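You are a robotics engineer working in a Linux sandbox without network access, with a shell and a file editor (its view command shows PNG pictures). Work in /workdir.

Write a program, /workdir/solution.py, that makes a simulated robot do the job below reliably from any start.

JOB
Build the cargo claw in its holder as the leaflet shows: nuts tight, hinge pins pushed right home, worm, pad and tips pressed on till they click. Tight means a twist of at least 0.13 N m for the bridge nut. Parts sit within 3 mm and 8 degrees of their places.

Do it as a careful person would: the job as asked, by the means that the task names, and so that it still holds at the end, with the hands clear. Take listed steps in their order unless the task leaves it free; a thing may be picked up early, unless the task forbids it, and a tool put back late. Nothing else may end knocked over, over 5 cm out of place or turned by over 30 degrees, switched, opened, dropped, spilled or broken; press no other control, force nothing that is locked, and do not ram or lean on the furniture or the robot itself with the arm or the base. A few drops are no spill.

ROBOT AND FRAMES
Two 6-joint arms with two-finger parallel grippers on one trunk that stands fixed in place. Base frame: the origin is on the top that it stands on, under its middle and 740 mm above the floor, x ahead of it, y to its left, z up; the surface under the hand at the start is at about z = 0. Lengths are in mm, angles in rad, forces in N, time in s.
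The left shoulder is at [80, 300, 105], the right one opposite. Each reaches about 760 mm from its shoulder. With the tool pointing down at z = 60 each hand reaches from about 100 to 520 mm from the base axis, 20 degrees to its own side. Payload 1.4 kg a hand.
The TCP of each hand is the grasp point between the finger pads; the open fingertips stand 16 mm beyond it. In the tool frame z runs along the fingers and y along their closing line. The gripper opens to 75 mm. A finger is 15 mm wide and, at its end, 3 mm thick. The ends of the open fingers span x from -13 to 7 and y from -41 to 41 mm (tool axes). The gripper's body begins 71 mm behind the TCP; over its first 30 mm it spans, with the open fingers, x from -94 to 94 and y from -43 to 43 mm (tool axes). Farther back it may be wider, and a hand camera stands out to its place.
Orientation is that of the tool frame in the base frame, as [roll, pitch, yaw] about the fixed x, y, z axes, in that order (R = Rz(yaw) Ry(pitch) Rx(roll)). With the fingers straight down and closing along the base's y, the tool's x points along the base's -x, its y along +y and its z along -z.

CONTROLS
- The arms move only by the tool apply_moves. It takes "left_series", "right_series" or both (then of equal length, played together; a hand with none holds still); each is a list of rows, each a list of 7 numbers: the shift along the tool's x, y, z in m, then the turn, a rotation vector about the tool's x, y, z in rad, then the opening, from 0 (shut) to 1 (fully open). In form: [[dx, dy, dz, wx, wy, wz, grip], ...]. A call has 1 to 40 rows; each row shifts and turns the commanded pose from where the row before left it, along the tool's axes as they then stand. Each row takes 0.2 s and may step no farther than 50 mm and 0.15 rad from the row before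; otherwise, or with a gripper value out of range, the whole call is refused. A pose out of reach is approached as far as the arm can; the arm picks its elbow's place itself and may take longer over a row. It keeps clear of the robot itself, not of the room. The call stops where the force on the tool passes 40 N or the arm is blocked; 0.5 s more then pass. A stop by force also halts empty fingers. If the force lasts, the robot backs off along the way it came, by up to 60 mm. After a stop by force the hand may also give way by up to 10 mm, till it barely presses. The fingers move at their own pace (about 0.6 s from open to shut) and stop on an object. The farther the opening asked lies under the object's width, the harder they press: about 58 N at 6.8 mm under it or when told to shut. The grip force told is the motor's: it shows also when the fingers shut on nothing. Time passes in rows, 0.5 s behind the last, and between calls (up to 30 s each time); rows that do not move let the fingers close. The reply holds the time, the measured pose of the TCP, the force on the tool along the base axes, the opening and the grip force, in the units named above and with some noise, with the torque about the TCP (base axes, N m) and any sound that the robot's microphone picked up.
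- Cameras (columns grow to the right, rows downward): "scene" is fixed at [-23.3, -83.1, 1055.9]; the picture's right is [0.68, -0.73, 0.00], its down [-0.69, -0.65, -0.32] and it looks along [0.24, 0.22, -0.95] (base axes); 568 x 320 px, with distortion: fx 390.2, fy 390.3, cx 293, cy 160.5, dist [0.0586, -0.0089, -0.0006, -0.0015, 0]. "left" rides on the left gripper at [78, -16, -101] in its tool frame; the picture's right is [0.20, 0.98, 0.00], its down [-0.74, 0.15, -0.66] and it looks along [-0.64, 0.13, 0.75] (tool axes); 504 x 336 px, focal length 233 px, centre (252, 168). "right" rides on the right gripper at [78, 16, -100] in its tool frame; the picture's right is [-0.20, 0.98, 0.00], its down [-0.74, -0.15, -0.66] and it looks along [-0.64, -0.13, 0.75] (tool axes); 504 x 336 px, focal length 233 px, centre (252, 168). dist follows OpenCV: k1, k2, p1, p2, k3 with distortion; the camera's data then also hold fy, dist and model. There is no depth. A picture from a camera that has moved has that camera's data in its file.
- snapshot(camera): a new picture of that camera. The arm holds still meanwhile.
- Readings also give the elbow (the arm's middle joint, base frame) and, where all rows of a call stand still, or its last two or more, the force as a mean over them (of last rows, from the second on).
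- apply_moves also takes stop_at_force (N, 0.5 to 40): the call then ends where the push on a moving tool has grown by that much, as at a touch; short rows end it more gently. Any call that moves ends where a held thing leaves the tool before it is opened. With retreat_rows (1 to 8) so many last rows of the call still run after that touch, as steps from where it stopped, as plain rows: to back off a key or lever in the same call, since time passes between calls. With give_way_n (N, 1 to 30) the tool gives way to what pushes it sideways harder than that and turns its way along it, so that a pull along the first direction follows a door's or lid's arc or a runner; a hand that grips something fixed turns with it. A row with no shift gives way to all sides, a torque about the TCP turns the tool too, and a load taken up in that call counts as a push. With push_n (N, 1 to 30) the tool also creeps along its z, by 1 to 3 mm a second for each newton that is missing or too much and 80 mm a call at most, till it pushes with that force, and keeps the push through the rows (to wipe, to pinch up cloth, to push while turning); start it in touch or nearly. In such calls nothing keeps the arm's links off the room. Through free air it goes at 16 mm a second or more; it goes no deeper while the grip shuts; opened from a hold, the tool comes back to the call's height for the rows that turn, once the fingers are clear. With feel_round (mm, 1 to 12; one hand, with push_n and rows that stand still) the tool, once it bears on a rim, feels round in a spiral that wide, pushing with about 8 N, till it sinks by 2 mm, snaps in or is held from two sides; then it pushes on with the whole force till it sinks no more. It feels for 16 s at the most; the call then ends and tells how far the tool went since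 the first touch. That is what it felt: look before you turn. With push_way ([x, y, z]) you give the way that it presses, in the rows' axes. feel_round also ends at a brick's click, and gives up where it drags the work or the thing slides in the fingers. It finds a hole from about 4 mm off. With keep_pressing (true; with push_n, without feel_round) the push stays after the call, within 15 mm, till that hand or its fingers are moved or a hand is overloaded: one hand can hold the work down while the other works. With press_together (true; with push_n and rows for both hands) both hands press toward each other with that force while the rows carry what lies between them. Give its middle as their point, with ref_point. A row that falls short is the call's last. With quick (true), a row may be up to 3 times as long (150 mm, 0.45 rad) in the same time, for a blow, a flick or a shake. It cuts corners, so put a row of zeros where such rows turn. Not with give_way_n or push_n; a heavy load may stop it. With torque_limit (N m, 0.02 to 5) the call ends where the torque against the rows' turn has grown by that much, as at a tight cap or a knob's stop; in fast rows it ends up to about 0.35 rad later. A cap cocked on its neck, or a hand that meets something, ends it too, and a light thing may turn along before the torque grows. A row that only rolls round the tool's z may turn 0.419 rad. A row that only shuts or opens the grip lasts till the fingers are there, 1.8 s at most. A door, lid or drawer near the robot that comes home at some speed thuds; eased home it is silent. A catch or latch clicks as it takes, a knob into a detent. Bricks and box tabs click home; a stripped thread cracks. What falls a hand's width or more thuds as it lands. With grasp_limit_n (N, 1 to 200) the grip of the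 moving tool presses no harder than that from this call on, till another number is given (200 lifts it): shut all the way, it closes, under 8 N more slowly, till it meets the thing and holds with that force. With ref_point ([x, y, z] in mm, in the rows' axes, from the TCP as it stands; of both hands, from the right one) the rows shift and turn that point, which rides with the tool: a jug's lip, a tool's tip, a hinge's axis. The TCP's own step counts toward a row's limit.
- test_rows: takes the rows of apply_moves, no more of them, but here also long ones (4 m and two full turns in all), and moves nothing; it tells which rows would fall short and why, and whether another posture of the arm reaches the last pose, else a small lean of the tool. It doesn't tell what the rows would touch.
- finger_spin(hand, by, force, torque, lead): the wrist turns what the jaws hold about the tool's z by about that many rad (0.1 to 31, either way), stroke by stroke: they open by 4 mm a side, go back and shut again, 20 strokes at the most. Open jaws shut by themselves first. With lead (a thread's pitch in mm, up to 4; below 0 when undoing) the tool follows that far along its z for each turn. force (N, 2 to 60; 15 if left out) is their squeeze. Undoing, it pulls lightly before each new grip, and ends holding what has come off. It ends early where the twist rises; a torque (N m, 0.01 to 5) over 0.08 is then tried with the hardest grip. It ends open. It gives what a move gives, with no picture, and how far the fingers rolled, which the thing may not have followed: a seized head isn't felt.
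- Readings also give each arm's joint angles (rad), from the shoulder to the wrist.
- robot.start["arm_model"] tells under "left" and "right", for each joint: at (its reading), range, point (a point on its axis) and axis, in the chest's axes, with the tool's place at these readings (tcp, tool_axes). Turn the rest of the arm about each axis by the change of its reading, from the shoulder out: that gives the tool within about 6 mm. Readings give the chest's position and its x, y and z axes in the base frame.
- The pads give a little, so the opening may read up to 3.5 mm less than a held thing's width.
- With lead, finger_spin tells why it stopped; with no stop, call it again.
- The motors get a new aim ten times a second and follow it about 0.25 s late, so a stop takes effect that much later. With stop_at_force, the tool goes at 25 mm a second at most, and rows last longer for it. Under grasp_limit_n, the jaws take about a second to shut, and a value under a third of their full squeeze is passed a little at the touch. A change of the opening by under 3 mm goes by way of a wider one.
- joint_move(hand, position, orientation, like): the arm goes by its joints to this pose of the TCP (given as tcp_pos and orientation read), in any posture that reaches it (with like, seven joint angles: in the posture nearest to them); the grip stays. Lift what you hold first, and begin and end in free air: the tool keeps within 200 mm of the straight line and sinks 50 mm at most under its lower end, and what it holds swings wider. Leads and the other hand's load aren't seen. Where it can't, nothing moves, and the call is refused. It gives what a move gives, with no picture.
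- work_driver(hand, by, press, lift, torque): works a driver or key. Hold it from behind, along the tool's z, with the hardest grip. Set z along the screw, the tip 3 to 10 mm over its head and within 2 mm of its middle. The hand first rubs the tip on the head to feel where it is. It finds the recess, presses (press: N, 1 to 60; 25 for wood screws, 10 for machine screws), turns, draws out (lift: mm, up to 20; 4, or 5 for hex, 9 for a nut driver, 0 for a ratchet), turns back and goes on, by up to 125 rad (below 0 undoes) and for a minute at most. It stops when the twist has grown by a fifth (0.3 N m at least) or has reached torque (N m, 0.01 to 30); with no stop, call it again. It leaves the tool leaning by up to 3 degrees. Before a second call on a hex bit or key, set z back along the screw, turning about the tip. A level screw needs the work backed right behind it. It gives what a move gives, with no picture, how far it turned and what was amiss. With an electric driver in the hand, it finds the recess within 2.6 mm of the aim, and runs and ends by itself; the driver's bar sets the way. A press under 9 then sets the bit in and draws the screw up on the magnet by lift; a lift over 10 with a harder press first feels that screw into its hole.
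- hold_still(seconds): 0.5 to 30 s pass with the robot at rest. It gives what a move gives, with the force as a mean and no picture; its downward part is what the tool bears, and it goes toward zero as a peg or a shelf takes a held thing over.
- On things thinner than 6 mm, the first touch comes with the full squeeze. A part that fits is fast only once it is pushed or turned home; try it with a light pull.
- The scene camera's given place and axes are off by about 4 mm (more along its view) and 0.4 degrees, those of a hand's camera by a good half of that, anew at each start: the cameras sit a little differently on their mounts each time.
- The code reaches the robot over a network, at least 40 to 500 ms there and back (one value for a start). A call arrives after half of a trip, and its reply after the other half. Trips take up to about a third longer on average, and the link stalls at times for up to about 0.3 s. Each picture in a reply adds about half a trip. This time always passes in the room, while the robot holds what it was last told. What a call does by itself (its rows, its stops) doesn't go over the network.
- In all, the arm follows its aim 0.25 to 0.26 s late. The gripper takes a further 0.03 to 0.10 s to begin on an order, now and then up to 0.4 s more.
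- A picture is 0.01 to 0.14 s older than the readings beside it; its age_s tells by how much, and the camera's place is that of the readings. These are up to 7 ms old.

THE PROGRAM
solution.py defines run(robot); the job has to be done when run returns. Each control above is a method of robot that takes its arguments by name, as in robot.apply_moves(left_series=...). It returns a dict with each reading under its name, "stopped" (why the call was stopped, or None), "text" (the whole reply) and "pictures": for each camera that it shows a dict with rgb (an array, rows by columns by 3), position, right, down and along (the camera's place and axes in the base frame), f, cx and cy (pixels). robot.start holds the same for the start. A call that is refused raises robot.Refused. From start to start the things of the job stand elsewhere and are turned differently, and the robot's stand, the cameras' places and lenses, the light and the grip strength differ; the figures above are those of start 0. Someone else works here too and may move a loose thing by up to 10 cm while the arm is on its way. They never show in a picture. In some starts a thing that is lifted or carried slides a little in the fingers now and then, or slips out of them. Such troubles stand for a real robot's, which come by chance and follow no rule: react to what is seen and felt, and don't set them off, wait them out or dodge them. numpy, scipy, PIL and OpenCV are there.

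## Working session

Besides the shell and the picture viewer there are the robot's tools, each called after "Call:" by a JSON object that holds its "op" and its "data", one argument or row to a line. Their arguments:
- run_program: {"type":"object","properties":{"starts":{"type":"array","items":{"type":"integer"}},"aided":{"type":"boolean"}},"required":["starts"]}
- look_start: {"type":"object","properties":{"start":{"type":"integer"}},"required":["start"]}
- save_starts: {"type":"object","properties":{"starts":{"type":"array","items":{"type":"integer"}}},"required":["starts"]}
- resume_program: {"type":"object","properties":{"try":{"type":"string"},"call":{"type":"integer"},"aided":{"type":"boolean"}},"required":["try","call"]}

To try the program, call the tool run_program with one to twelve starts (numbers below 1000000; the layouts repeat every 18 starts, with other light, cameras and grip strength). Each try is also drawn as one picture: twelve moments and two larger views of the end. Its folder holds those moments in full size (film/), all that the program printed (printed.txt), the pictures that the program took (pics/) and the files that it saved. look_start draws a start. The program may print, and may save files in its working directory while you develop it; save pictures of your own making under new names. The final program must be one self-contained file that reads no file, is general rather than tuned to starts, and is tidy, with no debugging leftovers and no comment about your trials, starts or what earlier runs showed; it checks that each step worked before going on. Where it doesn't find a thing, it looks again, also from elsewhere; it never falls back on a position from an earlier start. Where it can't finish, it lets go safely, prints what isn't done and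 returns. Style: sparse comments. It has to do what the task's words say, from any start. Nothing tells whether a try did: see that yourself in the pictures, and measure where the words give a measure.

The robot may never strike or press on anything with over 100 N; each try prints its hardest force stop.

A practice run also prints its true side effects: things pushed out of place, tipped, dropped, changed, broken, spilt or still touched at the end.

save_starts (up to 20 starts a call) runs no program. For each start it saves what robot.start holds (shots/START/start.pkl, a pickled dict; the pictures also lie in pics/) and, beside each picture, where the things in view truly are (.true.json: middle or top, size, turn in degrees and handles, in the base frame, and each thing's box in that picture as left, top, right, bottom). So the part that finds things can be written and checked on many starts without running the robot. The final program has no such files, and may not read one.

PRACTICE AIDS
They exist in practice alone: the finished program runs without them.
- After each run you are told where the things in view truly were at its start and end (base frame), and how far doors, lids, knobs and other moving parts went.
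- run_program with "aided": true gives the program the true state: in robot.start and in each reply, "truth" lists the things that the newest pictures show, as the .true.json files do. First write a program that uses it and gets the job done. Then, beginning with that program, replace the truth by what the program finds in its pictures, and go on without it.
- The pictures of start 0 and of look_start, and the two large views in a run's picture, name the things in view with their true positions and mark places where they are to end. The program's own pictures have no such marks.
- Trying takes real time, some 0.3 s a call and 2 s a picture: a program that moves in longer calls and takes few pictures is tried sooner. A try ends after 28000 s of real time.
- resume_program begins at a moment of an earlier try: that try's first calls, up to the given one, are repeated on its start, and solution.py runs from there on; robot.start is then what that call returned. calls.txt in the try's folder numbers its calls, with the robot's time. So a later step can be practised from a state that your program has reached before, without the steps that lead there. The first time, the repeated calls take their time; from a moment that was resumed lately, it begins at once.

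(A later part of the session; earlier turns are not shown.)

```bash
cd /workdir; cat src/d_arm.py
```

```text
# ---------------------------------------------------------------- the arms

class Setback(Exception):
    """A step went wrong in a way that a fresh look and another try may mend."""


class Belief:
    """Mean and covariance of all the small unknowns: the arms' errors and the poses of things."""

    def __init__(self):
        self.x, self.P = np.zeros(0), np.zeros((0, 0))

    def add(self, mean, sd):
        first = len(self.x)
        self.x = np.r_[self.x, np.ones(6) * mean]
        self.P = np.pad(self.P, (0, 6))
        self.P[first:, first:] = np.diag((np.ones(6) * sd) ** 2)
        return slice(first, first + 6)

    def reset(self, block, cov):
        self.x[block] = self.P[block] = self.P[:, block] = 0
        self.P[block, block] = cov

    def fade(self, block, keep, sd):
        self.x[block] *= keep
        self.P[block] *= keep
        self.P[:, block] *= keep
        self.P[block, block] += np.diag(sd ** 2) * (1 - keep ** 2)

    def loosen(self, block, cov):
        self.P[block, block] += cov

    def tie(self, block, H):
        """Adds H @ x to a block."""
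        F = np.eye(len(self.x))
        F[block] += H
        self.x, self.P = F @ self.x, F @ self.P @ F.T

    def learn(self, h, change, sd):
        """Takes in one reading, which puts h @ x higher by change."""
        gain = self.P @ h / (h @ self.P @ h + sd ** 2)
        self.x += gain * change
        self.P -= np.outer(gain, h @ self.P)

    def absorb(self, H, before, change, after):
        """Takes in that H @ x has moved by change and its covariance has shrunk from before to after."""
        K = np.linalg.solve(before, H @ self.P).T
        self.x += K @ change
        self.P -= K @ (before - after) @ K.T
        self.P = (self.P + self.P.T) / 2


class Linkage:
    """An arm's kinematics. Its angles are heading, shoulder, elbow, wrist pitch, wrist tilt and roll."""

    def __init__(self, model, chest):
        real = [i for i, (low, high) in enumerate(model["range"]) if high > low]
        at, span, P, A = (np.array(model[k], float)[real] for k in ("at", "range", "point", "axis"))
        P += chest
        tool = frame(Rotation.from_matrix(np.array(model["tool_axes"]).T).as_matrix(), np.add(model["tcp"], chest))
        wrist = P[5] + unit(A[5]) * ((P[4] - P[5]) @ unit(A[5]))
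        ahead = np.cross(A[1], UP)
        self.base = P[0] * [1, 1, 0]
        plane = (np.array([P[1], P[2], P[3], wrist]) - self.base) @ np.array([ahead, UP]).T
        self.shoulder, self.lengths = plane[0], norm(np.diff(plane, axis=0), axis=1)
        self.wrist = apply(inv(tool), wrist)
        now = self.solve(tool)
        signs = np.sign((self.chain(now)[2] * A).sum(1))
        self.limits = np.sort(now[:, None] + signs[:, None] * (span - at[:, None]))
        self.limits[2, 0] = 0.12

    def points(self, q):
        """Shoulder, elbow, wrist pitch joint and wrist, for one set of angles or many."""
        pitch = np.cumsum(q[..., 1:4], axis=-1)
        steps = np.stack([np.sin(pitch), np.cos(pitch)], -1) * self.lengths[:, None]
        r, z = np.moveaxis(self.shoulder + np.cumsum(np.insert(steps, 0, 0, axis=-2), axis=-2), -1, 0)
        return self.base + np.stack([r * np.cos(q[..., :1]), r * np.sin(q[..., :1]), z], -1)

    def pose(self, q):
        R = spin(2, q[..., 0]) @ spin(1, q[..., 1:4].sum(-1)) @ spin(0, q[..., 4]) @ spin(2, q[..., 5])
        return frame(R, self.points(q)[..., 3, :] - R @ self.wrist)

    def chain(self, q):
        """The tool's pose, and a point and the axis of each joint."""
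        T, P, M = self.pose(q), self.points(q), spin(2, q[0]) @ spin(1, q[1:4].sum())
        return T, np.vstack([self.base, P, P[3]]), np.array([UP, M[:, 1], M[:, 1], M[:, 1], M[:, 0], T[:3, 2]])

    def solve(self, T):
        """Angles for one or many tool poses; nan where the arm is too short."""
        R = T[..., :3, :3]
        W = T[..., :3, 3] + R @ self.wrist - self.base
        heading = np.arctan2(W[..., 1], W[..., 0])
        c, s = np.cos(heading)[..., None], np.sin(heading)[..., None]
        ahead, side = c * R[..., 0, :] + s * R[..., 1, :], c * R[..., 1, :] - s * R[..., 0, :]
        pitch = np.arctan2(ahead[..., 2], R[..., 2, 2]) % (2 * np.pi)
        r = np.hypot(W[..., 0], W[..., 1]) - self.shoulder[0] - self.lengths[2] * np.sin(pitch)
        z = W[..., 2] - self.shoulder[1] - self.lengths[2] * np.cos(pitch)
        a, b = self.lengths[:2]
        bend = (r * r + z * z - a * a - b * b) / (2 * a * b)
        elbow = np.arccos(np.where(abs(bend) < 1, bend, np.nan))
        shoulder = np.arctan2(r, z) - np.arctan2(b * np.sin(elbow), a + b * np.cos(elbow))
        return np.stack([heading, shoulder, elbow, pitch - shoulder - elbow, -np.arcsin(np.clip(side[..., 2], -1, 1)),
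                         np.arctan2(side[..., 0], side[..., 1])], -1)

    def room(self, q):
        """How far the angles keep from the joints' ends."""
        return np.nan_to_num(np.minimum(q - self.limits[:, 0], self.limits[:, 1] - q).min(-1), nan=-1)

    @staticmethod
    def load(q):
        """Rough torques of the arm's own weight, in N m."""
        upper, fore, hand = np.moveaxis(np.sin(np.cumsum(q[..., 1:4], axis=-1)), -1, 0)
        wrist = hand * (1.0 + 0.5 * np.cos(q[..., 4]))
        tilt = 0.5 * np.sin(q[..., 4]) * np.cos(q[..., 1:4].sum(-1))
        return np.stack([0 * tilt, 8.6 * upper + 5.2 * fore + wrist, 5.2 * fore + wrist, wrist, tilt, 0 * tilt], -1)


def camera_pose(data):
    axes = np.array([data["right"], data["down"], data["along"]]).T
    return frame(Rotation.from_matrix(axes).as_matrix(), data["position"])


def leeway(way, across, along, tilt, roll):
    """Weights that make one unit of each of these errors of a pose, given in mm and degrees."""
    weight, A = np.zeros((6, 6)), np.outer(way, way)
    weight[:3, :3], weight[3:, 3:] = (np.eye(3) - A) / across + A / along, np.degrees((np.eye(3) - A) / tilt + A / roll)
    return weight


class Arm:
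    """One arm: where it truly is, and how to move it in spite of its soft, sticky joints."""

    DRIFT = np.array([1.5, 1.5, 2, 3, 3, 3]) / 1000
    FLEX = np.array([1, 1.35, 2, 6, 14, 10]) / 1000
    FRICTION = np.array([[5.5, 4.5, 18, 13, 11, 10], [4.7, 8.5, 10, 13, 10, 9]]) / 1000
    FRICTION_PER_LOAD = np.array([[0, 2.3, 0, 0, 0, 0], [0, 1.2, 0, 0, 0, 0]]) / 1000
    SCATTER = np.array([1.5, 2.4, 2.6, 1.9, 1.6, 2]) / 1000
    JITTER = 0.0007
    HOME = shift(338, 0, 115) @ turn_y(180)
    STIFFNESS = np.array([80, 80, 80, 10, 10, 10])
    WIDEST = 75.0

    def __init__(self, robot, name, belief):
        self.robot, self.name, self.belief = robot, name, belief
        self.link = Linkage(robot.start["arm_model"][name], np.array(robot.start["chest position"], float))
        self.offset = belief.add(np.array([0, 0, 10, 14, 0, 0]) / 1000, np.array([25, 12, 15, 30, 32, 30]) / 1000)
        self.play = belief.add(np.array([-3, -1, -0.5, -1.5, -2, -3]) / 1000, np.array([1, 0.7, 0.7, 1.5, 1.5, 2]) / 1000)
        self.sag = belief.add(np.array([0, 0.3, 0, 6, 14, 0]) / 1000, np.array([0, 0.7, 0.9, 2, 4, 0]) / 1000)
        self.drift, self.flex, self.strain = belief.add(0, self.DRIFT), belief.add(0, self.FLEX / 2), np.zeros(6)
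        self.jitter = belief.add(0, self.JITTER)
        self.stand = belief.add(0, np.array([1, 1, 1.5, 0.004, 0.005, 0.001]))
        self.mount = belief.add(0, np.array([1.8, 1.8, 3, 0.005, 0.005, 0.005]))
        self.way, self.q, self.held = np.zeros(6), self.link.solve(moved(self.HOME, self.link.base)), None
        # The readings are zeroed at the home pose: there the joints' errors leave the TCP in place.
        T, G = self.place()
        G[:, self.stand] = G[:, self.drift] = G[:, self.jitter] = 0
        belief.tie(self.stand, np.vstack([skew(T[:3, 3]) @ G[3:] - G[:3], 0 * G[3:]]))
        self.q, self.trim = None, np.zeros((2, 6))
        self.read(robot.start)
        self.aim, self.opening, self.clicked, self.refuge = self.q.copy(), self.width, False, None
        self.lens, self.camera_sums = None, 0.01 * np.eye(6, 8)

    def read(self, reply):
        get = lambda key: np.array(reply[f"{self.name}_{key}"], float)
        self.note(frame(Rotation.from_euler("xyz", get("orientation")).as_matrix(), get("tcp_pos")))
        self.width, self.force, self.moment = float(get("grip_width")), get("contact_force"), get("moment")
        self.squeeze, self.clock = float(get("finger_force")), reply["clock"]
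        strain = self.jacobian(self.tool()[:3, 3]).T @ np.r_[self.force / 1000, self.moment] * np.clip(norm(self.force) / 1.5 - 1.6, 0, 1)
        self.belief.fade(self.flex, np.exp(-norm(strain - self.strain)), self.FLEX / 2)
        self.strain = strain

    def note(self, T):
        q = self.link.solve(T)
        if self.q is not None:
            self.way = np.clip(self.way + (q - self.q) * (abs(q - self.q) > 0.002) / 0.004, -1, 1)
            self.belief.fade(self.drift, np.exp(-norm(q - self.q) / 0.5), self.DRIFT)
            self.belief.fade(self.jitter, np.exp(-norm(q - self.q) / 0.001), np.full(6, self.JITTER))
        self.q = q

    def bend(self, q):
        """How far the links stand from the readings q when the tool touches nothing."""
        x = self.belief.x
        return x[self.offset] + x[self.drift] + x[self.jitter] + x[self.play] * self.way + x[self.sag] * self.link.load(q)

    def true_angles(self):
        return self.q + self.bend(self.q) + (self.FLEX + self.belief.x[self.flex]) * self.strain

    def footing(self):
        return shift(*self.link.base) @ twist(self.belief.x[self.stand]) @ shift(*-self.link.base)

    def tool(self, q=None):
        return self.footing() @ self.link.pose(self.true_angles() if q is None else q + self.bend(q))

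    def joints_for(self, T):
        """The readings at which the tool truly has the pose, or the poses, T."""
        q = self.link.solve(inv(self.footing()) @ T)
        return q - self.bend(q)

    def lens_pose(self):
        return self.lens @ twist(self.belief.x[self.mount])

    def place(self):
        """The tool's pose, and its world twist per change of the belief."""
        T, P, A = self.link.chain(self.true_angles())
        J, G = np.vstack([np.cross(P, A).T, A.T]), np.zeros((6, len(self.belief.x)))
        G[:, self.offset] = G[:, self.drift] = G[:, self.jitter] = J
        G[:, self.play], G[:, self.sag] = J * self.way, J * self.link.load(self.q)
        G[:, self.flex] = J * self.strain
        G[:, self.stand] = adjoint(shift(*self.link.base))
        return self.footing() @ T, G

    def camera(self):
        T, G = self.place()
        C = T @ self.lens_pose()
        G[:, self.mount] = adjoint(C)
        return C, G

    def jacobian(self, point):
        """Shift of a point that rides with the tool, and turn of the tool, per turn of each joint."""
        _, P, A = self.link.chain(self.true_angles())
        return np.vstack([np.cross(A, apply(inv(self.footing()), point) - P).T, A.T])

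    def hear(self, reply):
        for sound in re.findall("snap|click|pop", " ".join(re.findall("heard:.*", reply.get("text", "")))):
            self.clicked = sound != "pop"
        if notes(reply.get("text", "")): log("    NOTE", self.name, notes(reply["text"]))  #dev
        return reply

    def snapshot(self):
        data = self.hear(self.robot.snapshot(camera=self.name))["pictures"][self.name]
        T = self.link.pose(self.q)
        if self.lens is None:
            self.lens = inv(T) @ camera_pose(data)
        # The camera's given pose has steady errors in tool and base axes; the rest is creep since the last reading.
        off = untwist(inv(T) @ camera_pose(data) @ inv(self.lens)).reshape(2, 3).T
        A = np.c_[np.eye(3), T[:3, :3].T]
        gain = A @ inv(self.camera_sums[:, :6])
        creep = (off - gain @ self.camera_sums[:, 6:]).T
        if (norm(creep, axis=1) > np.sqrt(1 + np.trace(gain @ A.T)) * np.array([0.9, 0.004])).any():
            log("    crept", creep.ravel() * [1, 1, 1, 1000, 1000, 1000])  #dev
            self.note(T @ twist(creep.ravel()))
        else:
            self.camera_sums += A.T @ np.c_[A, off]
        return Picture(data)

    def play_rows(self, rows, **options):
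        reply = self.hear(self.robot.apply_moves(**{self.name + "_series": rows}, **options))
        self.read(reply)
        return not reply["stopped"] and "out of reach" not in reply["text"]

    def sync(self, q):
        """Sets the commanded pose outright; rows only step from it, and a stop of either arm changes it."""
        self.aim, T = self.within_limits(q), self.link.pose(self.within_limits(q))
        try:
            self.read(self.hear(self.robot.joint_move(hand=self.name, position=T[:3, 3].tolist(),
                                                      orientation=Rotation.from_matrix(T[:3, :3]).as_euler("xyz").tolist())))
        except self.robot.Refused:
            log("    SYNC refused")  #dev
            pass

    def rows(self, aims, opening):
        poses = self.link.pose(np.array([self.aim, *aims]))
        steps = [untwist(inv(a) @ b) for a, b in zip(poses, poses[1:])]
        return [[*(s[:3] / 1000).tolist(), *s[3:].tolist(), float(np.clip(opening / self.WIDEST, 0, 1))] for s in steps]

    def spaced(self, aims):
        """The aims, with more between them where a row would be too long."""
        out = []
        for a, b in zip([self.aim, *aims], aims):
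            step = untwist(inv(self.link.pose(a)) @ self.link.pose(b))
            n = int(max(norm(step[:3]) / 44, norm(step[3:]) / 0.147)) + 1
            out += [a + (b - a) * k / n for k in range(1, n + 1)]
        return out

    def send(self, aims, opening=None, **options):
        """Plays commanded angles as rows. Tells whether all of them ran."""
        self.opening = self.opening if opening is None else opening
        aims = self.spaced(aims)
        for first in range(0, len(aims), 40):
            part = aims[first:first + 40]
            if not self.play_rows(self.rows(part, self.opening), **options):
                self.sync(self.q)
                return False
            self.aim = part[-1]
        return True

    def admits(self, T):
        """Whether the robot's own guard lets the tool come down to T, with some room for the aim's lead."""
        q = self.within_limits(self.joints_for(moved(T, 8 * unit((self.link.base - T[:3, 3]) * [1, 1, 0]))))
        above = np.r_[q[0], -0.2, 1.1, 1.6, q[4:]]
        rows = self.rows([*np.linspace(self.aim, above, 7)[1:], *np.linspace(above, q, 7)[1:]], self.opening)
        short = re.search(r"fall short: row ([\d, ]+)", self.robot.test_rows(**{self.name + "_series": rows})["text"])
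        return not short or str(len(rows)) not in re.findall(r"\d+", short[1])

    def lead(self, change, q):
        """How far the aim must run ahead, against friction, for the joints to move by change at the angles q."""
        back, forth = (self.FRICTION[k] + self.trim[k] + self.FRICTION_PER_LOAD[k] * self.link.load(q) for k in (0, 1))
        return np.where(change > 0, forth, back) * np.tanh(change / 0.002)

    def within_limits(self, q):
        return np.clip(q, self.link.limits[:, 0] + 0.004, self.link.limits[:, 1] - 0.004)

    def resample(self, path, speed):
        """Angles along a path from here, one a row, at about speed mm/s and easing out."""
        dense = [self.q]
        for q in path:
            n = int(abs(q - dense[-1]).max() / 0.04) + 1
            dense += list(dense[-1] + (q - dense[-1]) * np.arange(1, n + 1)[:, None] / n)
        poses = self.link.pose(np.array(dense))
        steps = [untwist(inv(a) @ b) for a, b in zip(poses, poses[1:])]
        time = np.cumsum([0] + [max(norm(s[:3]) / speed, norm(s[3:]) / min(0.62, speed / 150)) + 1e-6 for s in steps])
        n = int(time[-1] / 0.2 + 0.8) + 1
        pace = np.minimum(np.minimum(np.arange(1, n + 1), np.arange(n, 0, -1)) / 1.7, 1)
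        at = np.cumsum(pace) / pace.sum() * time[-1]
        return np.array([np.interp(at, time, joint) for joint in np.transpose(dense)]).T

    def follow(self, path, speed=190, opening=None, rest=1):
        """Moves through a list of angles, as they will be read."""
        path = self.resample(path, speed)
        aims = list(self.within_limits(path + self.lead(np.diff(np.vstack([self.q, path]), axis=0), path)))
        return self.send(aims + aims[-1:] * rest, opening)

    def line(self, goal, start=None):
        """Angles along a straight line to a true tool pose."""
        start = self.tool() if start is None else start
        step = untwist(inv(start) @ goal)
        n = int(norm(step[:3]) / 15 + norm(step[3:]) / 0.1) + 1
        return self.joints_for(np.array([start @ twist(step * k / n) for k in range(1, n + 1)]))

    def wait(self, rows=1, opening=None):
        return self.send([self.aim] * rows, opening)

    def shut(self, newtons=200):
        self.opening = 0
        self.play_rows(self.rows([self.aim] * 2, 0), grasp_limit_n=newtons)

    def strain_for(self, q, force, point, torque=0):
        """How far the aim must lie past the angles q for a point that rides with the tool to bear on something."""
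        T, P, A = self.link.chain(q)
        return (np.cross(A, apply(T, point) - P) @ force / 1000 + A @ UP * torque) * (1 / self.STIFFNESS + self.FLEX)

    def push(self, force, point, rows=3):
        """Presses with a force at a point that rides with the tool and bears on something."""
        q = self.joints_for(self.tool())
        change = self.strain_for(q, force, point)
        aim = self.within_limits(q + change + self.lead(change / 10, q))
        return self.send([self.aim + (aim - self.aim) * k / rows for k in range(1, rows + 1)] + [aim])

    def rock(self, force, sides, point):
        """Presses at a point that is held from all sides, while a sideways force goes round twice."""
        q, turn = self.joints_for(self.tool()), np.linspace(0, 4 * np.pi, 17)
        swell = np.minimum(np.minimum(turn, turn[::-1]) / 1.5, 1)
        strains = [self.strain_for(q, force + side, point) for side in (swell * [np.cos(turn), np.sin(turn)]).T @ sides]
        aims = self.within_limits(q + strains + self.lead(np.diff(strains, axis=0, prepend=0), q))
        return self.send([(self.aim + aims[0]) / 2, *aims, aims[-1]])

    def sweep(self, poses, force, point, **options):
        """Goes through true tool poses, one a row, while pressing with a force."""
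        Q = self.joints_for(poses)
        aims = Q + self.lead(np.diff(np.vstack([self.q, Q]), axis=0), Q) + [self.strain_for(q, force, point) for q in Q]
        return self.send([*self.within_limits(aims), self.within_limits(aims[-1])], **options)

    def relax(self):
        """Takes the load off the tool."""
        q = self.joints_for(self.tool())
        aim = self.within_limits(q + 0.5 * self.lead(q - self.q, q))
        return self.send([(self.aim + aim) / 2, aim])

    def error(self, goal, point):
        """The shift of a point that rides with the tool, and the turn, that lead to a tool pose."""
        T = self.tool()
        return np.r_[apply(goal, point) - apply(T, point), rotvec(goal[:3, :3] @ T[:3, :3].T)]

    def choose(self, goal, point, weight):
        """The turns toward a tool pose of those joints that will get there most exactly."""
        error, J = weight @ self.error(goal, point), weight @ self.jacobian(apply(self.tool(), point))
        scatter, best = (J * J).sum(0) * self.SCATTER ** 2, (np.inf, None)
        for chosen in itertools.product((0, 1), repeat=6):
            part = J * chosen
            change = np.linalg.solve(part.T @ part + 25 * np.eye(6), part.T @ error)
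            cost = norm(error - J @ change) ** 2 + 0.8 * scatter @ chosen
            if any(chosen) and cost < best[0] and self.link.room(self.q + change) > 0.005:
                best = cost, change
        if best[1] is None:
            raise Setback("the arm cannot get there")
        return best[1]

    def creep(self, change, preload=0):
        """Turns some joints slowly. The others are held, against as much of a preload as their friction bears."""
        start = self.joints_for(self.tool())
        held = np.clip(preload, 0.6 * self.lead(-np.ones(6), start), 0.6 * self.lead(np.ones(6), start))
        lead, n = np.where(change == 0, held, self.lead(np.sign(change), start)), 2 + int(abs(change).max() / 0.02)
        aims = [start + 0.7 * lead] + [start + lead + change * min(k / n, 1) for k in range(1, n + 2)]
        if not self.send(list(self.within_limits(np.array(aims)))):
            raise Setback("the arm cannot get there")
        return self.q - start

    def nudge(self, goal, point, weight):
        """One correction toward a tool pose; what it falls short by tells of the joints' friction."""
        change, free = self.choose(goal, point, weight), norm(self.force) < 3
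        went = self.creep(change)
        if free and norm(self.force) < 3:
            self.trim[(change > 0) * 1, range(6)] += 0.4 * np.clip((change - went) * np.sign(change), -0.005, 0.005)
            self.trim = np.clip(0.98 * self.trim, -0.003, 0.006)
        log("      nudge", (change * 1000).round(1), (went * 1000).round(1))  #dev
        if free and norm(self.force) < 3 and abs(change - went)[:3].max() > 0.013:
            log("    DESYNC")  #dev
            self.sync(self.q)

    def settle(self, goal, point, weight, tries=3):
        for _ in range(tries):
            if norm(weight @ self.error(goal, point)) > 1:
                self.nudge(goal, point, weight)

    def advance(self, way, point, mm):
        """Moves a point that rides with the tool a short way, by few joints. Returns how far it went."""
        T = self.tool()
        change = self.choose(moved(T, 3 * way), point, leeway(way, 0.5, 0.5, 1.5, 1.5))
        change *= mm / max(way @ self.jacobian(apply(T, point))[:3] @ change, 1.5)
        went = self.creep(change, self.strain_for(self.q, 3 * way, point))
        log("      advance", (change * 1000).round(1), (went * 1000).round(1))  #dev
        return way @ (apply(self.tool(), point) - apply(T, point))
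```

```bash
cd /workdir; cat src/g_space.py src/i_plan.py
```

```text
# ---------------------------------------------------------------- free space and ways through it

GIRTH = 38


def from_upper_arm(arm, Q):
    """How much nearer the robot's guard would let the hand come to its own upper arm, at each set of angles."""
    points = HAND_BODY[::3]
    shoulder, elbow = np.moveaxis(arm.link.points(Q)[:, :2, None], 1, 0)
    X, way = apply(arm.link.pose(Q), points) - shoulder, (elbow - shoulder) / arm.link.lengths[0]
    gaps = norm(X - np.maximum((X * way).sum(-1, keepdims=True), 0) * way, axis=2)
    return (gaps - np.where(points[:, 0] > 20, 26, 55)).min(1)


class Terrain:
    """Height maps of the obstacles, grown by each of a few margins for the hand and for the arm's links.
    The claw's fingers overhang, so the hand is tested against their true shape."""

    MARGINS, LINK_MARGINS = (1, 2.5, 5, 10, 20), (5, 20)
    CORNER, SIZE = np.array([-300, -1000]), (1200, 2000)

    def __init__(self, solids, fingers):
        bulges = [apply(T, V) for T in fingers for V, _ in FINGER.shape.solids]
        self.fingers, self.beside_finger = fingers, self.heights(bulges, [20])[20]
        self.maps = self.heights(solids, self.MARGINS) | self.heights(solids + bulges, np.add(self.LINK_MARGINS, GIRTH))

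    def heights(self, solids, widths):
        maps = {width: np.zeros(self.SIZE, np.int16) for width in widths}
        for V in sorted(solids, key=lambda V: V[:, 2].max()):
            outline = cv2.convexHull(np.round(8 * (V[:, :2] - self.CORNER)[:, ::-1]).astype(np.int32))
            for width, heights in maps.items():
                top = int(4 * (V[:, 2].max() + width))
                cv2.fillConvexPoly(heights, outline, top, shift=3)
                cv2.polylines(heights, [outline], True, top, int(2 * width), shift=3)
        return {width: heights.ravel() for width, heights in maps.items()}

    def clearance(self, X, margins, girth, floor):
        """The widest margin that each set of balls keeps; from the table it keeps floor times as much."""
        at = np.clip(X[..., :2] - self.CORNER + 0.5, 0, np.subtract(self.SIZE, 1)).astype(np.int32)
        cell, z = at[..., 0] * self.SIZE[1] + at[..., 1], 4 * X[..., 2]
        clear, open_ = np.zeros(len(X)), np.arange(len(X))
        for margin in margins:
            heights = np.maximum(self.maps[girth + margin][cell[open_]], 4 * (girth + max(1.5, floor * margin)))
            open_ = open_[(z[open_] > heights).all(1)]
            clear[open_] = margin
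        if not girth:
            row, point = np.nonzero((z < self.beside_finger[cell]) & (clear > 0)[:, None])
            for T in self.fingers if len(row) else ():
                gaps = FINGER.shape.distances(apply(inv(T), X[row, point]))
                np.minimum.at(clear, row, gaps * (gaps > 1.3))
        return clear

    def around(self, arm, Q, points, floor=0.0):
        """The clearance of the forearm, and of points that ride with the tool, at each set of angles."""
        clear, share = np.zeros(len(Q)), np.linspace(0, 1, 9)[:, None]
        for first in range(0, len(Q), 200):
            q = Q[first:first + 200]
            P = arm.link.points(q)
            motor = P[:, 2:] - 52 * (spin(2, q[:, 0]) @ spin(1, q[:, 1:4].sum(1)))[:, None, :, 0]
            links = np.concatenate([P[:, 1:2] + share * (P[:, 2:3] - P[:, 1:2]), P[:, 3:], motor], 1)
            clear[first:first + 200] = np.min([self.clearance(apply(arm.tool(q), points), self.MARGINS, 0, floor),
                                               self.clearance(links, self.LINK_MARGINS, GIRTH, floor),
                                               np.maximum(from_upper_arm(arm, q), 0)], 0)
        return clear

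    def route(self, arm, goal, points, rng):
        """Angles to pass on the way to goal, each with the least clearance of its leg."""
        ends = np.array([arm.q, goal])
        high = np.c_[ends[:, 0], [[-0.2, 1.1, 1.6]] * 2, ends[:, 4:]]
        vias = [ends + (high - ends) * share for share in (0.15, 0.35, 0.6, 1)]
        vias += [arm.within_limits(arm.joints_for(moved(arm.tool(ends), UP * rise))) for rise in (20, 45, 80)]
        vias = np.vstack(vias)
        vias = np.vstack([vias, np.repeat(vias, 2, axis=0) + rng.normal(0, 0.2, (2 * len(vias), 6))])
        vias = vias[arm.link.room(vias) > 0]
        nodes = np.vstack([ends, vias[self.around(arm, vias, points) > 0]])
        length = norm((nodes[:, None] - nodes) * [400, 400, 300, 240, 190, 110], axis=2)
        cost, clear = length + 120, {}
        while True:
            before = dijkstra(cost, indices=0, return_predecessors=True)[1]
            if before[1] < 0:
                return []
            path = [1]
            while path[0]:
                path.insert(0, before[path[0]])
            legs = list(zip(path, path[1:]))
            if all(leg in clear for leg in legs):
                return [(nodes[b], clear[a, b]) for a, b in legs]
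            for a, b in set(legs) - set(clear):
                n = int(length[a, b] / 12) + 2
                c = self.around(arm, nodes[a] + (nodes[b] - nodes[a]) * (np.arange(n)[:, None] + 0.5) / n, points, 3)
                clear[a, b] = c.min()
                # Only the first steps may graze something, if the arm already stands that close.
                excused = min(np.argmax(np.r_[c, 1] > 0), 4) * (a == 0)
                risk = length[a, b] * np.mean((20 / np.maximum(c, 1)) ** 1.3 - 1) + 3000 * excused
                cost[a, b] = 0 if (c == 0).sum() > excused else cost[a, b] + risk
# ---------------------------------------------------------------- choosing grips

Ledge = namedtuple("Ledge", "depth room centre")
Stance = namedtuple("Stance", "cost turn out")
Move = namedtuple("Move", "cost arm part seat hold width out put")
NO_MOVE = Move(np.inf, *[None] * 7)
LOOSE, HOVER = 4, 10


class Seat:
    """Where the hand leaves a part: its pose on a parent, the ledges that it may catch on (how far short of home,
    the room to either side and the middle of that room), the forces to press it home with, how far it then sinks
    by itself, how far short of home a stop means that it jams, how far short it may seem when it is home,
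    and the play that it has there. The gate is the first narrow ledge."""

    def __init__(self, kind, parent, T, ledges=(), presses=(5,), clicks=False, sinks=0, jams=np.inf, slack=2.2,
                 way=-UP, nose=(0, 0, 0), turns=None, play=spread([0.3, 0.3, 0.15], 0.4)):
        self.kind, self.parent, self.T, self.part = kind, parent, T, None
        self.ledges = [Ledge(depth, np.array([x, y], float), np.r_[centre or 0, 0]) for depth, x, y, *centre in ledges]
        self.gate = next((ledge for ledge in self.ledges if ledge.room.min() < 2), None)
        self.entry = ledges[0][0] if ledges else 0
        self.presses, self.clicks, self.sinks, self.jams, self.slack, self.play = presses, clicks, sinks, jams, slack, play
        self.own_axes, self.nose = np.vstack([np.eye(3)[np.equal(way, 0)], way]), np.array(nose, float)
        self.turns, self.gap = kind.turns if turns is None else turns, LOOSE if parent else 10

    def pose(self):
        return self.parent.pose() @ self.T if self.parent else self.T

    def axes(self):
        """Two directions across the part's way, and that way."""
        return self.own_axes @ self.pose()[:3, :3].T

    def way(self):
        return self.axes()[2]


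class Planner(Bench):
    """Chooses arms, grips and the order of like parts."""

    def ease(self, arm, terrain, poses, points, least=0.07):
        """A cost for each tool pose that grows near the joints' ends and near obstacles."""
        tilt, cant = np.degrees([np.arccos(np.clip(-poses[:, 2, 2], -1, 1)), np.arcsin(np.minimum(abs(poses[:, 2, 1]), 1))])
        cost, ok = np.full(len(poses), np.inf), np.flatnonzero((tilt < 68) & (cant < 42))
        Q = arm.joints_for(poses[ok])
        room = arm.link.room(Q)
        ok, Q, room = ok[room > least], Q[room > least], room[room > least]
        awkward = 0.5 * Q[:, 4] ** 2 + np.maximum(tilt[ok] - 46, 0) / 5 + np.maximum(cant[ok] - 7, 0) / 6
        clear = terrain.around(arm, Q, points)
        cost[ok] = np.where(clear > 0, 0.12 / room + 3.5 / np.maximum(clear, 1) + awkward, np.inf)
        return cost

    def stances(self, arm, terrain, kind, W, turns, grips, opening, lift, least=0.07):
        """For each grip, the best way to stand at a part at W, to move it by lift, and to leave it."""
        poses = (W @ turns @ grips[:, None]).reshape(-1, 4, 4)
        points, body = hand_points(opening)[::2], apply(W, kind.shape.V)
        cost = self.ease(arm, terrain, poses, points, least)
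        for share in (1, 0.5):
            ok = np.isfinite(cost)
            cost[ok] = np.maximum(cost[ok], 0.6 * self.ease(arm, terrain, moved(poses[ok], share * lift), points, least))
        leaving, outs = np.full(len(poses), np.inf), np.zeros((len(poses), 3))
        # Only on an upright part, held from above, can the jaws leave in another way than straight back.
        plain = np.outer((grips[:, 2, 2] < -0.6) & (abs(grips[:, 2, 1]) < 0.15), (W @ turns)[:, 2, 2] > 0.98).ravel()
        for slant in (0, 0.5, 1, 2):
            ok = np.flatnonzero(np.isfinite(cost) & (leaving > 0.4 + slant / 2) & (plain | (slant == 1)))
            ways = (1 - slant) * UP - slant * poses[ok, :3, 2]
            ways /= norm(ways, axis=1)[:, None]
            tip = np.einsum("nij,nj->ni", apply(poses[ok], points), ways).min(1)
            out = ways * ((ways @ body.T).max(1) - tip + 9)[:, None]
            effort = np.max([self.ease(arm, terrain, moved(poses[ok], share * out), points, least) for share in (0.3, 0.65, 1)], 0)
            effort = 0.3 * effort + slant / 2 + norm(out, axis=1) / 200
            better = effort < leaving[ok]
            leaving[ok[better]], outs[ok[better]] = effort[better], out[better]
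        ok = np.isfinite(cost)
        cost[ok] += leaving[ok] + np.interp(from_upper_arm(arm, arm.joints_for(poses[ok])), [0, 8, 18, 35], [8, 2.5, 0.5, 0])
        for name, T, penalty in self.shunned:
            if name == arm.name:
                cost[(abs(poses - T)[:, :3] < [0.15, 0.15, 0.15, 8]).all((1, 2))] += penalty
        cost, outs = cost.reshape(len(grips), -1), outs.reshape(len(grips), -1, 3)
        return [Stance(cost[g, k], turns[k], outs[g, k]) for g, k in enumerate(cost.argmin(1))]

    def lift(self, part):
        return UP * (HOVER + 22 if part.kind is FINGER else 22) if part.exit is None else part.exit

    def picks(self, arm, terrain, part):
        """The best stance at a part for each of its grips."""
        kind, stances = part.kind, {}
        for width in np.unique(kind.widths):
            some = np.flatnonzero(kind.widths == width)
            stances.update(zip(some, self.stances(arm, terrain, kind, part.pose(), kind.turns, kind.grips[some],
                                                  width + part.gap, self.lift(part))))
        return {g: stance for g, stance in stances.items() if np.isfinite(stance.cost)}

    def moves(self, parts, seats, reserved=()):
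        """The best move of each part to each seat, with room left for parts in the reserved seats."""
        kind, best = seats[0].kind, dict.fromkeys(itertools.product(parts, seats), NO_MOVE)
        for arm in self.hands:
            plain = self.terrain(arm)
            picks = {part: self.picks(arm, self.terrain(arm, part) if part in self.things else plain, part) for part in parts}
            usable = np.array(sorted(set().union(*picks.values())), int)
            for seat in seats if len(usable) else ():
                others = [(kind, other.pose()) for other in reserved if other is not seat]
                terrain = self.terrain(arm, None, others) if others else plain
                for width in np.unique(kind.widths[usable]):
                    some = usable[kind.widths[usable] == width]
                    puts = self.stances(arm, terrain, kind, seat.pose(), seat.turns, kind.grips[some], width + seat.gap,
                                        -seat.way() * (seat.entry + HOVER))
                    for part, (g, put) in itertools.product(parts, zip(some, puts)):
                        if pick := picks[part].get(g):
                            cost = kind.costs[g] + pick.cost + 1.5 * put.cost + 0.3 * (arm is not self.active)
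                            if cost < best[part, seat].cost:
                                best[part, seat] = Move(cost, arm, part, seat, pick.turn @ kind.grips[g], width, pick.out,
                                                        seat.pose() @ put.turn @ kind.grips[g])
        return best

    def next_pair(self, parts, seats):
        """Shares out the parts among the seats; returns the pair that would be hardest to do last."""
        cost = {pair: min(move.cost, 40) for pair, move in self.moves(parts, seats, seats).items()}
        shares = [list(zip(chosen, order)) for chosen in itertools.combinations(parts, min(len(parts), len(seats)))
                  for order in itertools.permutations(seats, len(chosen))]
        log("  costs", np.array([[cost[p, s] for s in seats] for p in parts]).round(1).tolist())  #dev
        return max(min(shares, key=lambda pairs: sum(cost[pair] ** 2 for pair in pairs)), key=cost.get)

    def allowed(self, move):
        """Asks the robot's own guard about both ends of a move."""
        self.use(move.arm)
        for T, away in ((move.part.pose() @ move.hold, 0), (move.put, -move.seat.way() * (move.seat.entry + HOVER))):
            if not move.arm.admits(moved(T, away)):
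                self.shunned.append((move.arm.name, T, np.inf))
                return False
        return True

    def plan(self, part, seat):
        """The best move of a part to a seat that the robot allows."""
        for _ in range(10):
            move = self.moves([part], [seat])[part, seat]
            if move is NO_MOVE or self.allowed(move):
                return move
        return NO_MOVE

    def spots(self, kind, rest, askew=False):
        """For a few places on bare table, the roomiest and handiest first, a seat for each heading of a part
        in the pose rest. If askew, the part may also be let go with a small tilt."""
        taken = np.vstack([apply(thing.pose(), thing.shape.V)[::3, :2] for thing in self.things if not thing.parent])
        plate = apply(self.holder.pose(), surface(HOLDER.shape.solids[:1], 20))[:, :2]
        cells = CELLS[::2, ::2][(self.table & (CELLS[..., 0] > 110) & (CELLS[..., 0] < NEAR - 30))[::2, ::2]]
        room = norm(cells[:, None, :2] - np.vstack([taken, plate]), axis=2).min(1) - kind.radius
        reach = np.array([norm(cells - arm.link.base, axis=1) for arm in self.hands])
        worth = np.where((room > 22) & (reach.min(0) > 170), np.minimum(room, 60) - reach.max(0) / 5, -np.inf)
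        rest, turns = moved(rest, -apply(rest, kind.middle) * [1, 1, 0]), kind.turns
        if askew and kind not in (FINGER, PIN):
            tilts = [turn_y(-15), turn_y(15)] + [turn_x(-15), turn_x(15)] * (kind.period > 90)
            turns = np.array([*turns, *(inv(rest) @ resting(rest @ turn @ tilt, kind.shape.V) for turn in turns for tilt in tilts)])
        headings = np.arange(0, kind.period if rest[2, 2] > 0.99 else 360, 30)
        for _ in range(8):
            if np.isfinite(worth.max()):
                spot = cells[worth.argmax()]
                worth[norm(cells - spot, axis=1) < 90] = -np.inf
                yield [Seat(kind, None, shift(*spot) @ turn_z(heading) @ rest, turns=turns) for heading in headings]

    def relay(self, part, spots, seats, fair):
        """The move to the best of some stops on the way to any of some seats, with the cost of both legs."""
        best = np.inf, None
        for k, stops in enumerate(spots):
            first = self.moves([part], stops)
            stops = [stop for stop in stops if first[part, stop].cost < best[0]]
            probes = [Thing(Belief(), part.kind, stop.pose(), 0) for stop in stops]
            second = self.moves(probes, seats) if stops else {}
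            costs = [(first[part, stop].cost + min(second[probe, seat].cost for seat in seats), stop)
                     for stop, probe in zip(stops, probes)]
            best = min([best, *costs], key=lambda pair: pair[0])
            log("  relay", np.round([c for c, _ in costs], 1))  #dev
            if best[0] < fair + 3 * k:
                break
        move = self.plan(part, best[1]) if best[1] else NO_MOVE
        return move if move is NO_MOVE else move._replace(cost=best[0])

    def graspable(self, part):
        """Whether a hand can take a part, if need be with a narrower opening."""
        for part.gap in (WIDE, NARROW):
            if any(self.picks(arm, self.terrain(arm, part), part) for arm in self.hands):
                return True
        return False

    def next_move(self, part, seat):
        """The move of a part to its seat, or first to a handier place. A fallen part is stood up first, if it can be,
        and for that it may have to be laid down anew."""
        if not self.graspable(part):
            return NO_MOVE
        kind, move = part.kind, self.plan(part, seat)
        fallen = not kind.stands(part.pose())
        if fallen or move.cost > 9:
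            detour = self.relay(part, self.spots(kind, kind.upright, fallen), [seat], 22 if fallen else 8)
            move = detour if detour.cost < move.cost + 15 * fallen else move
        for rest in (resting(part.pose(), kind.shape.V), kind.side) * fallen:
            if move is NO_MOVE:
                stands = next(self.spots(kind, kind.upright, True), [])
                move = self.relay(part, self.spots(kind, rest, True), stands + [seat], 35)
        return move
```

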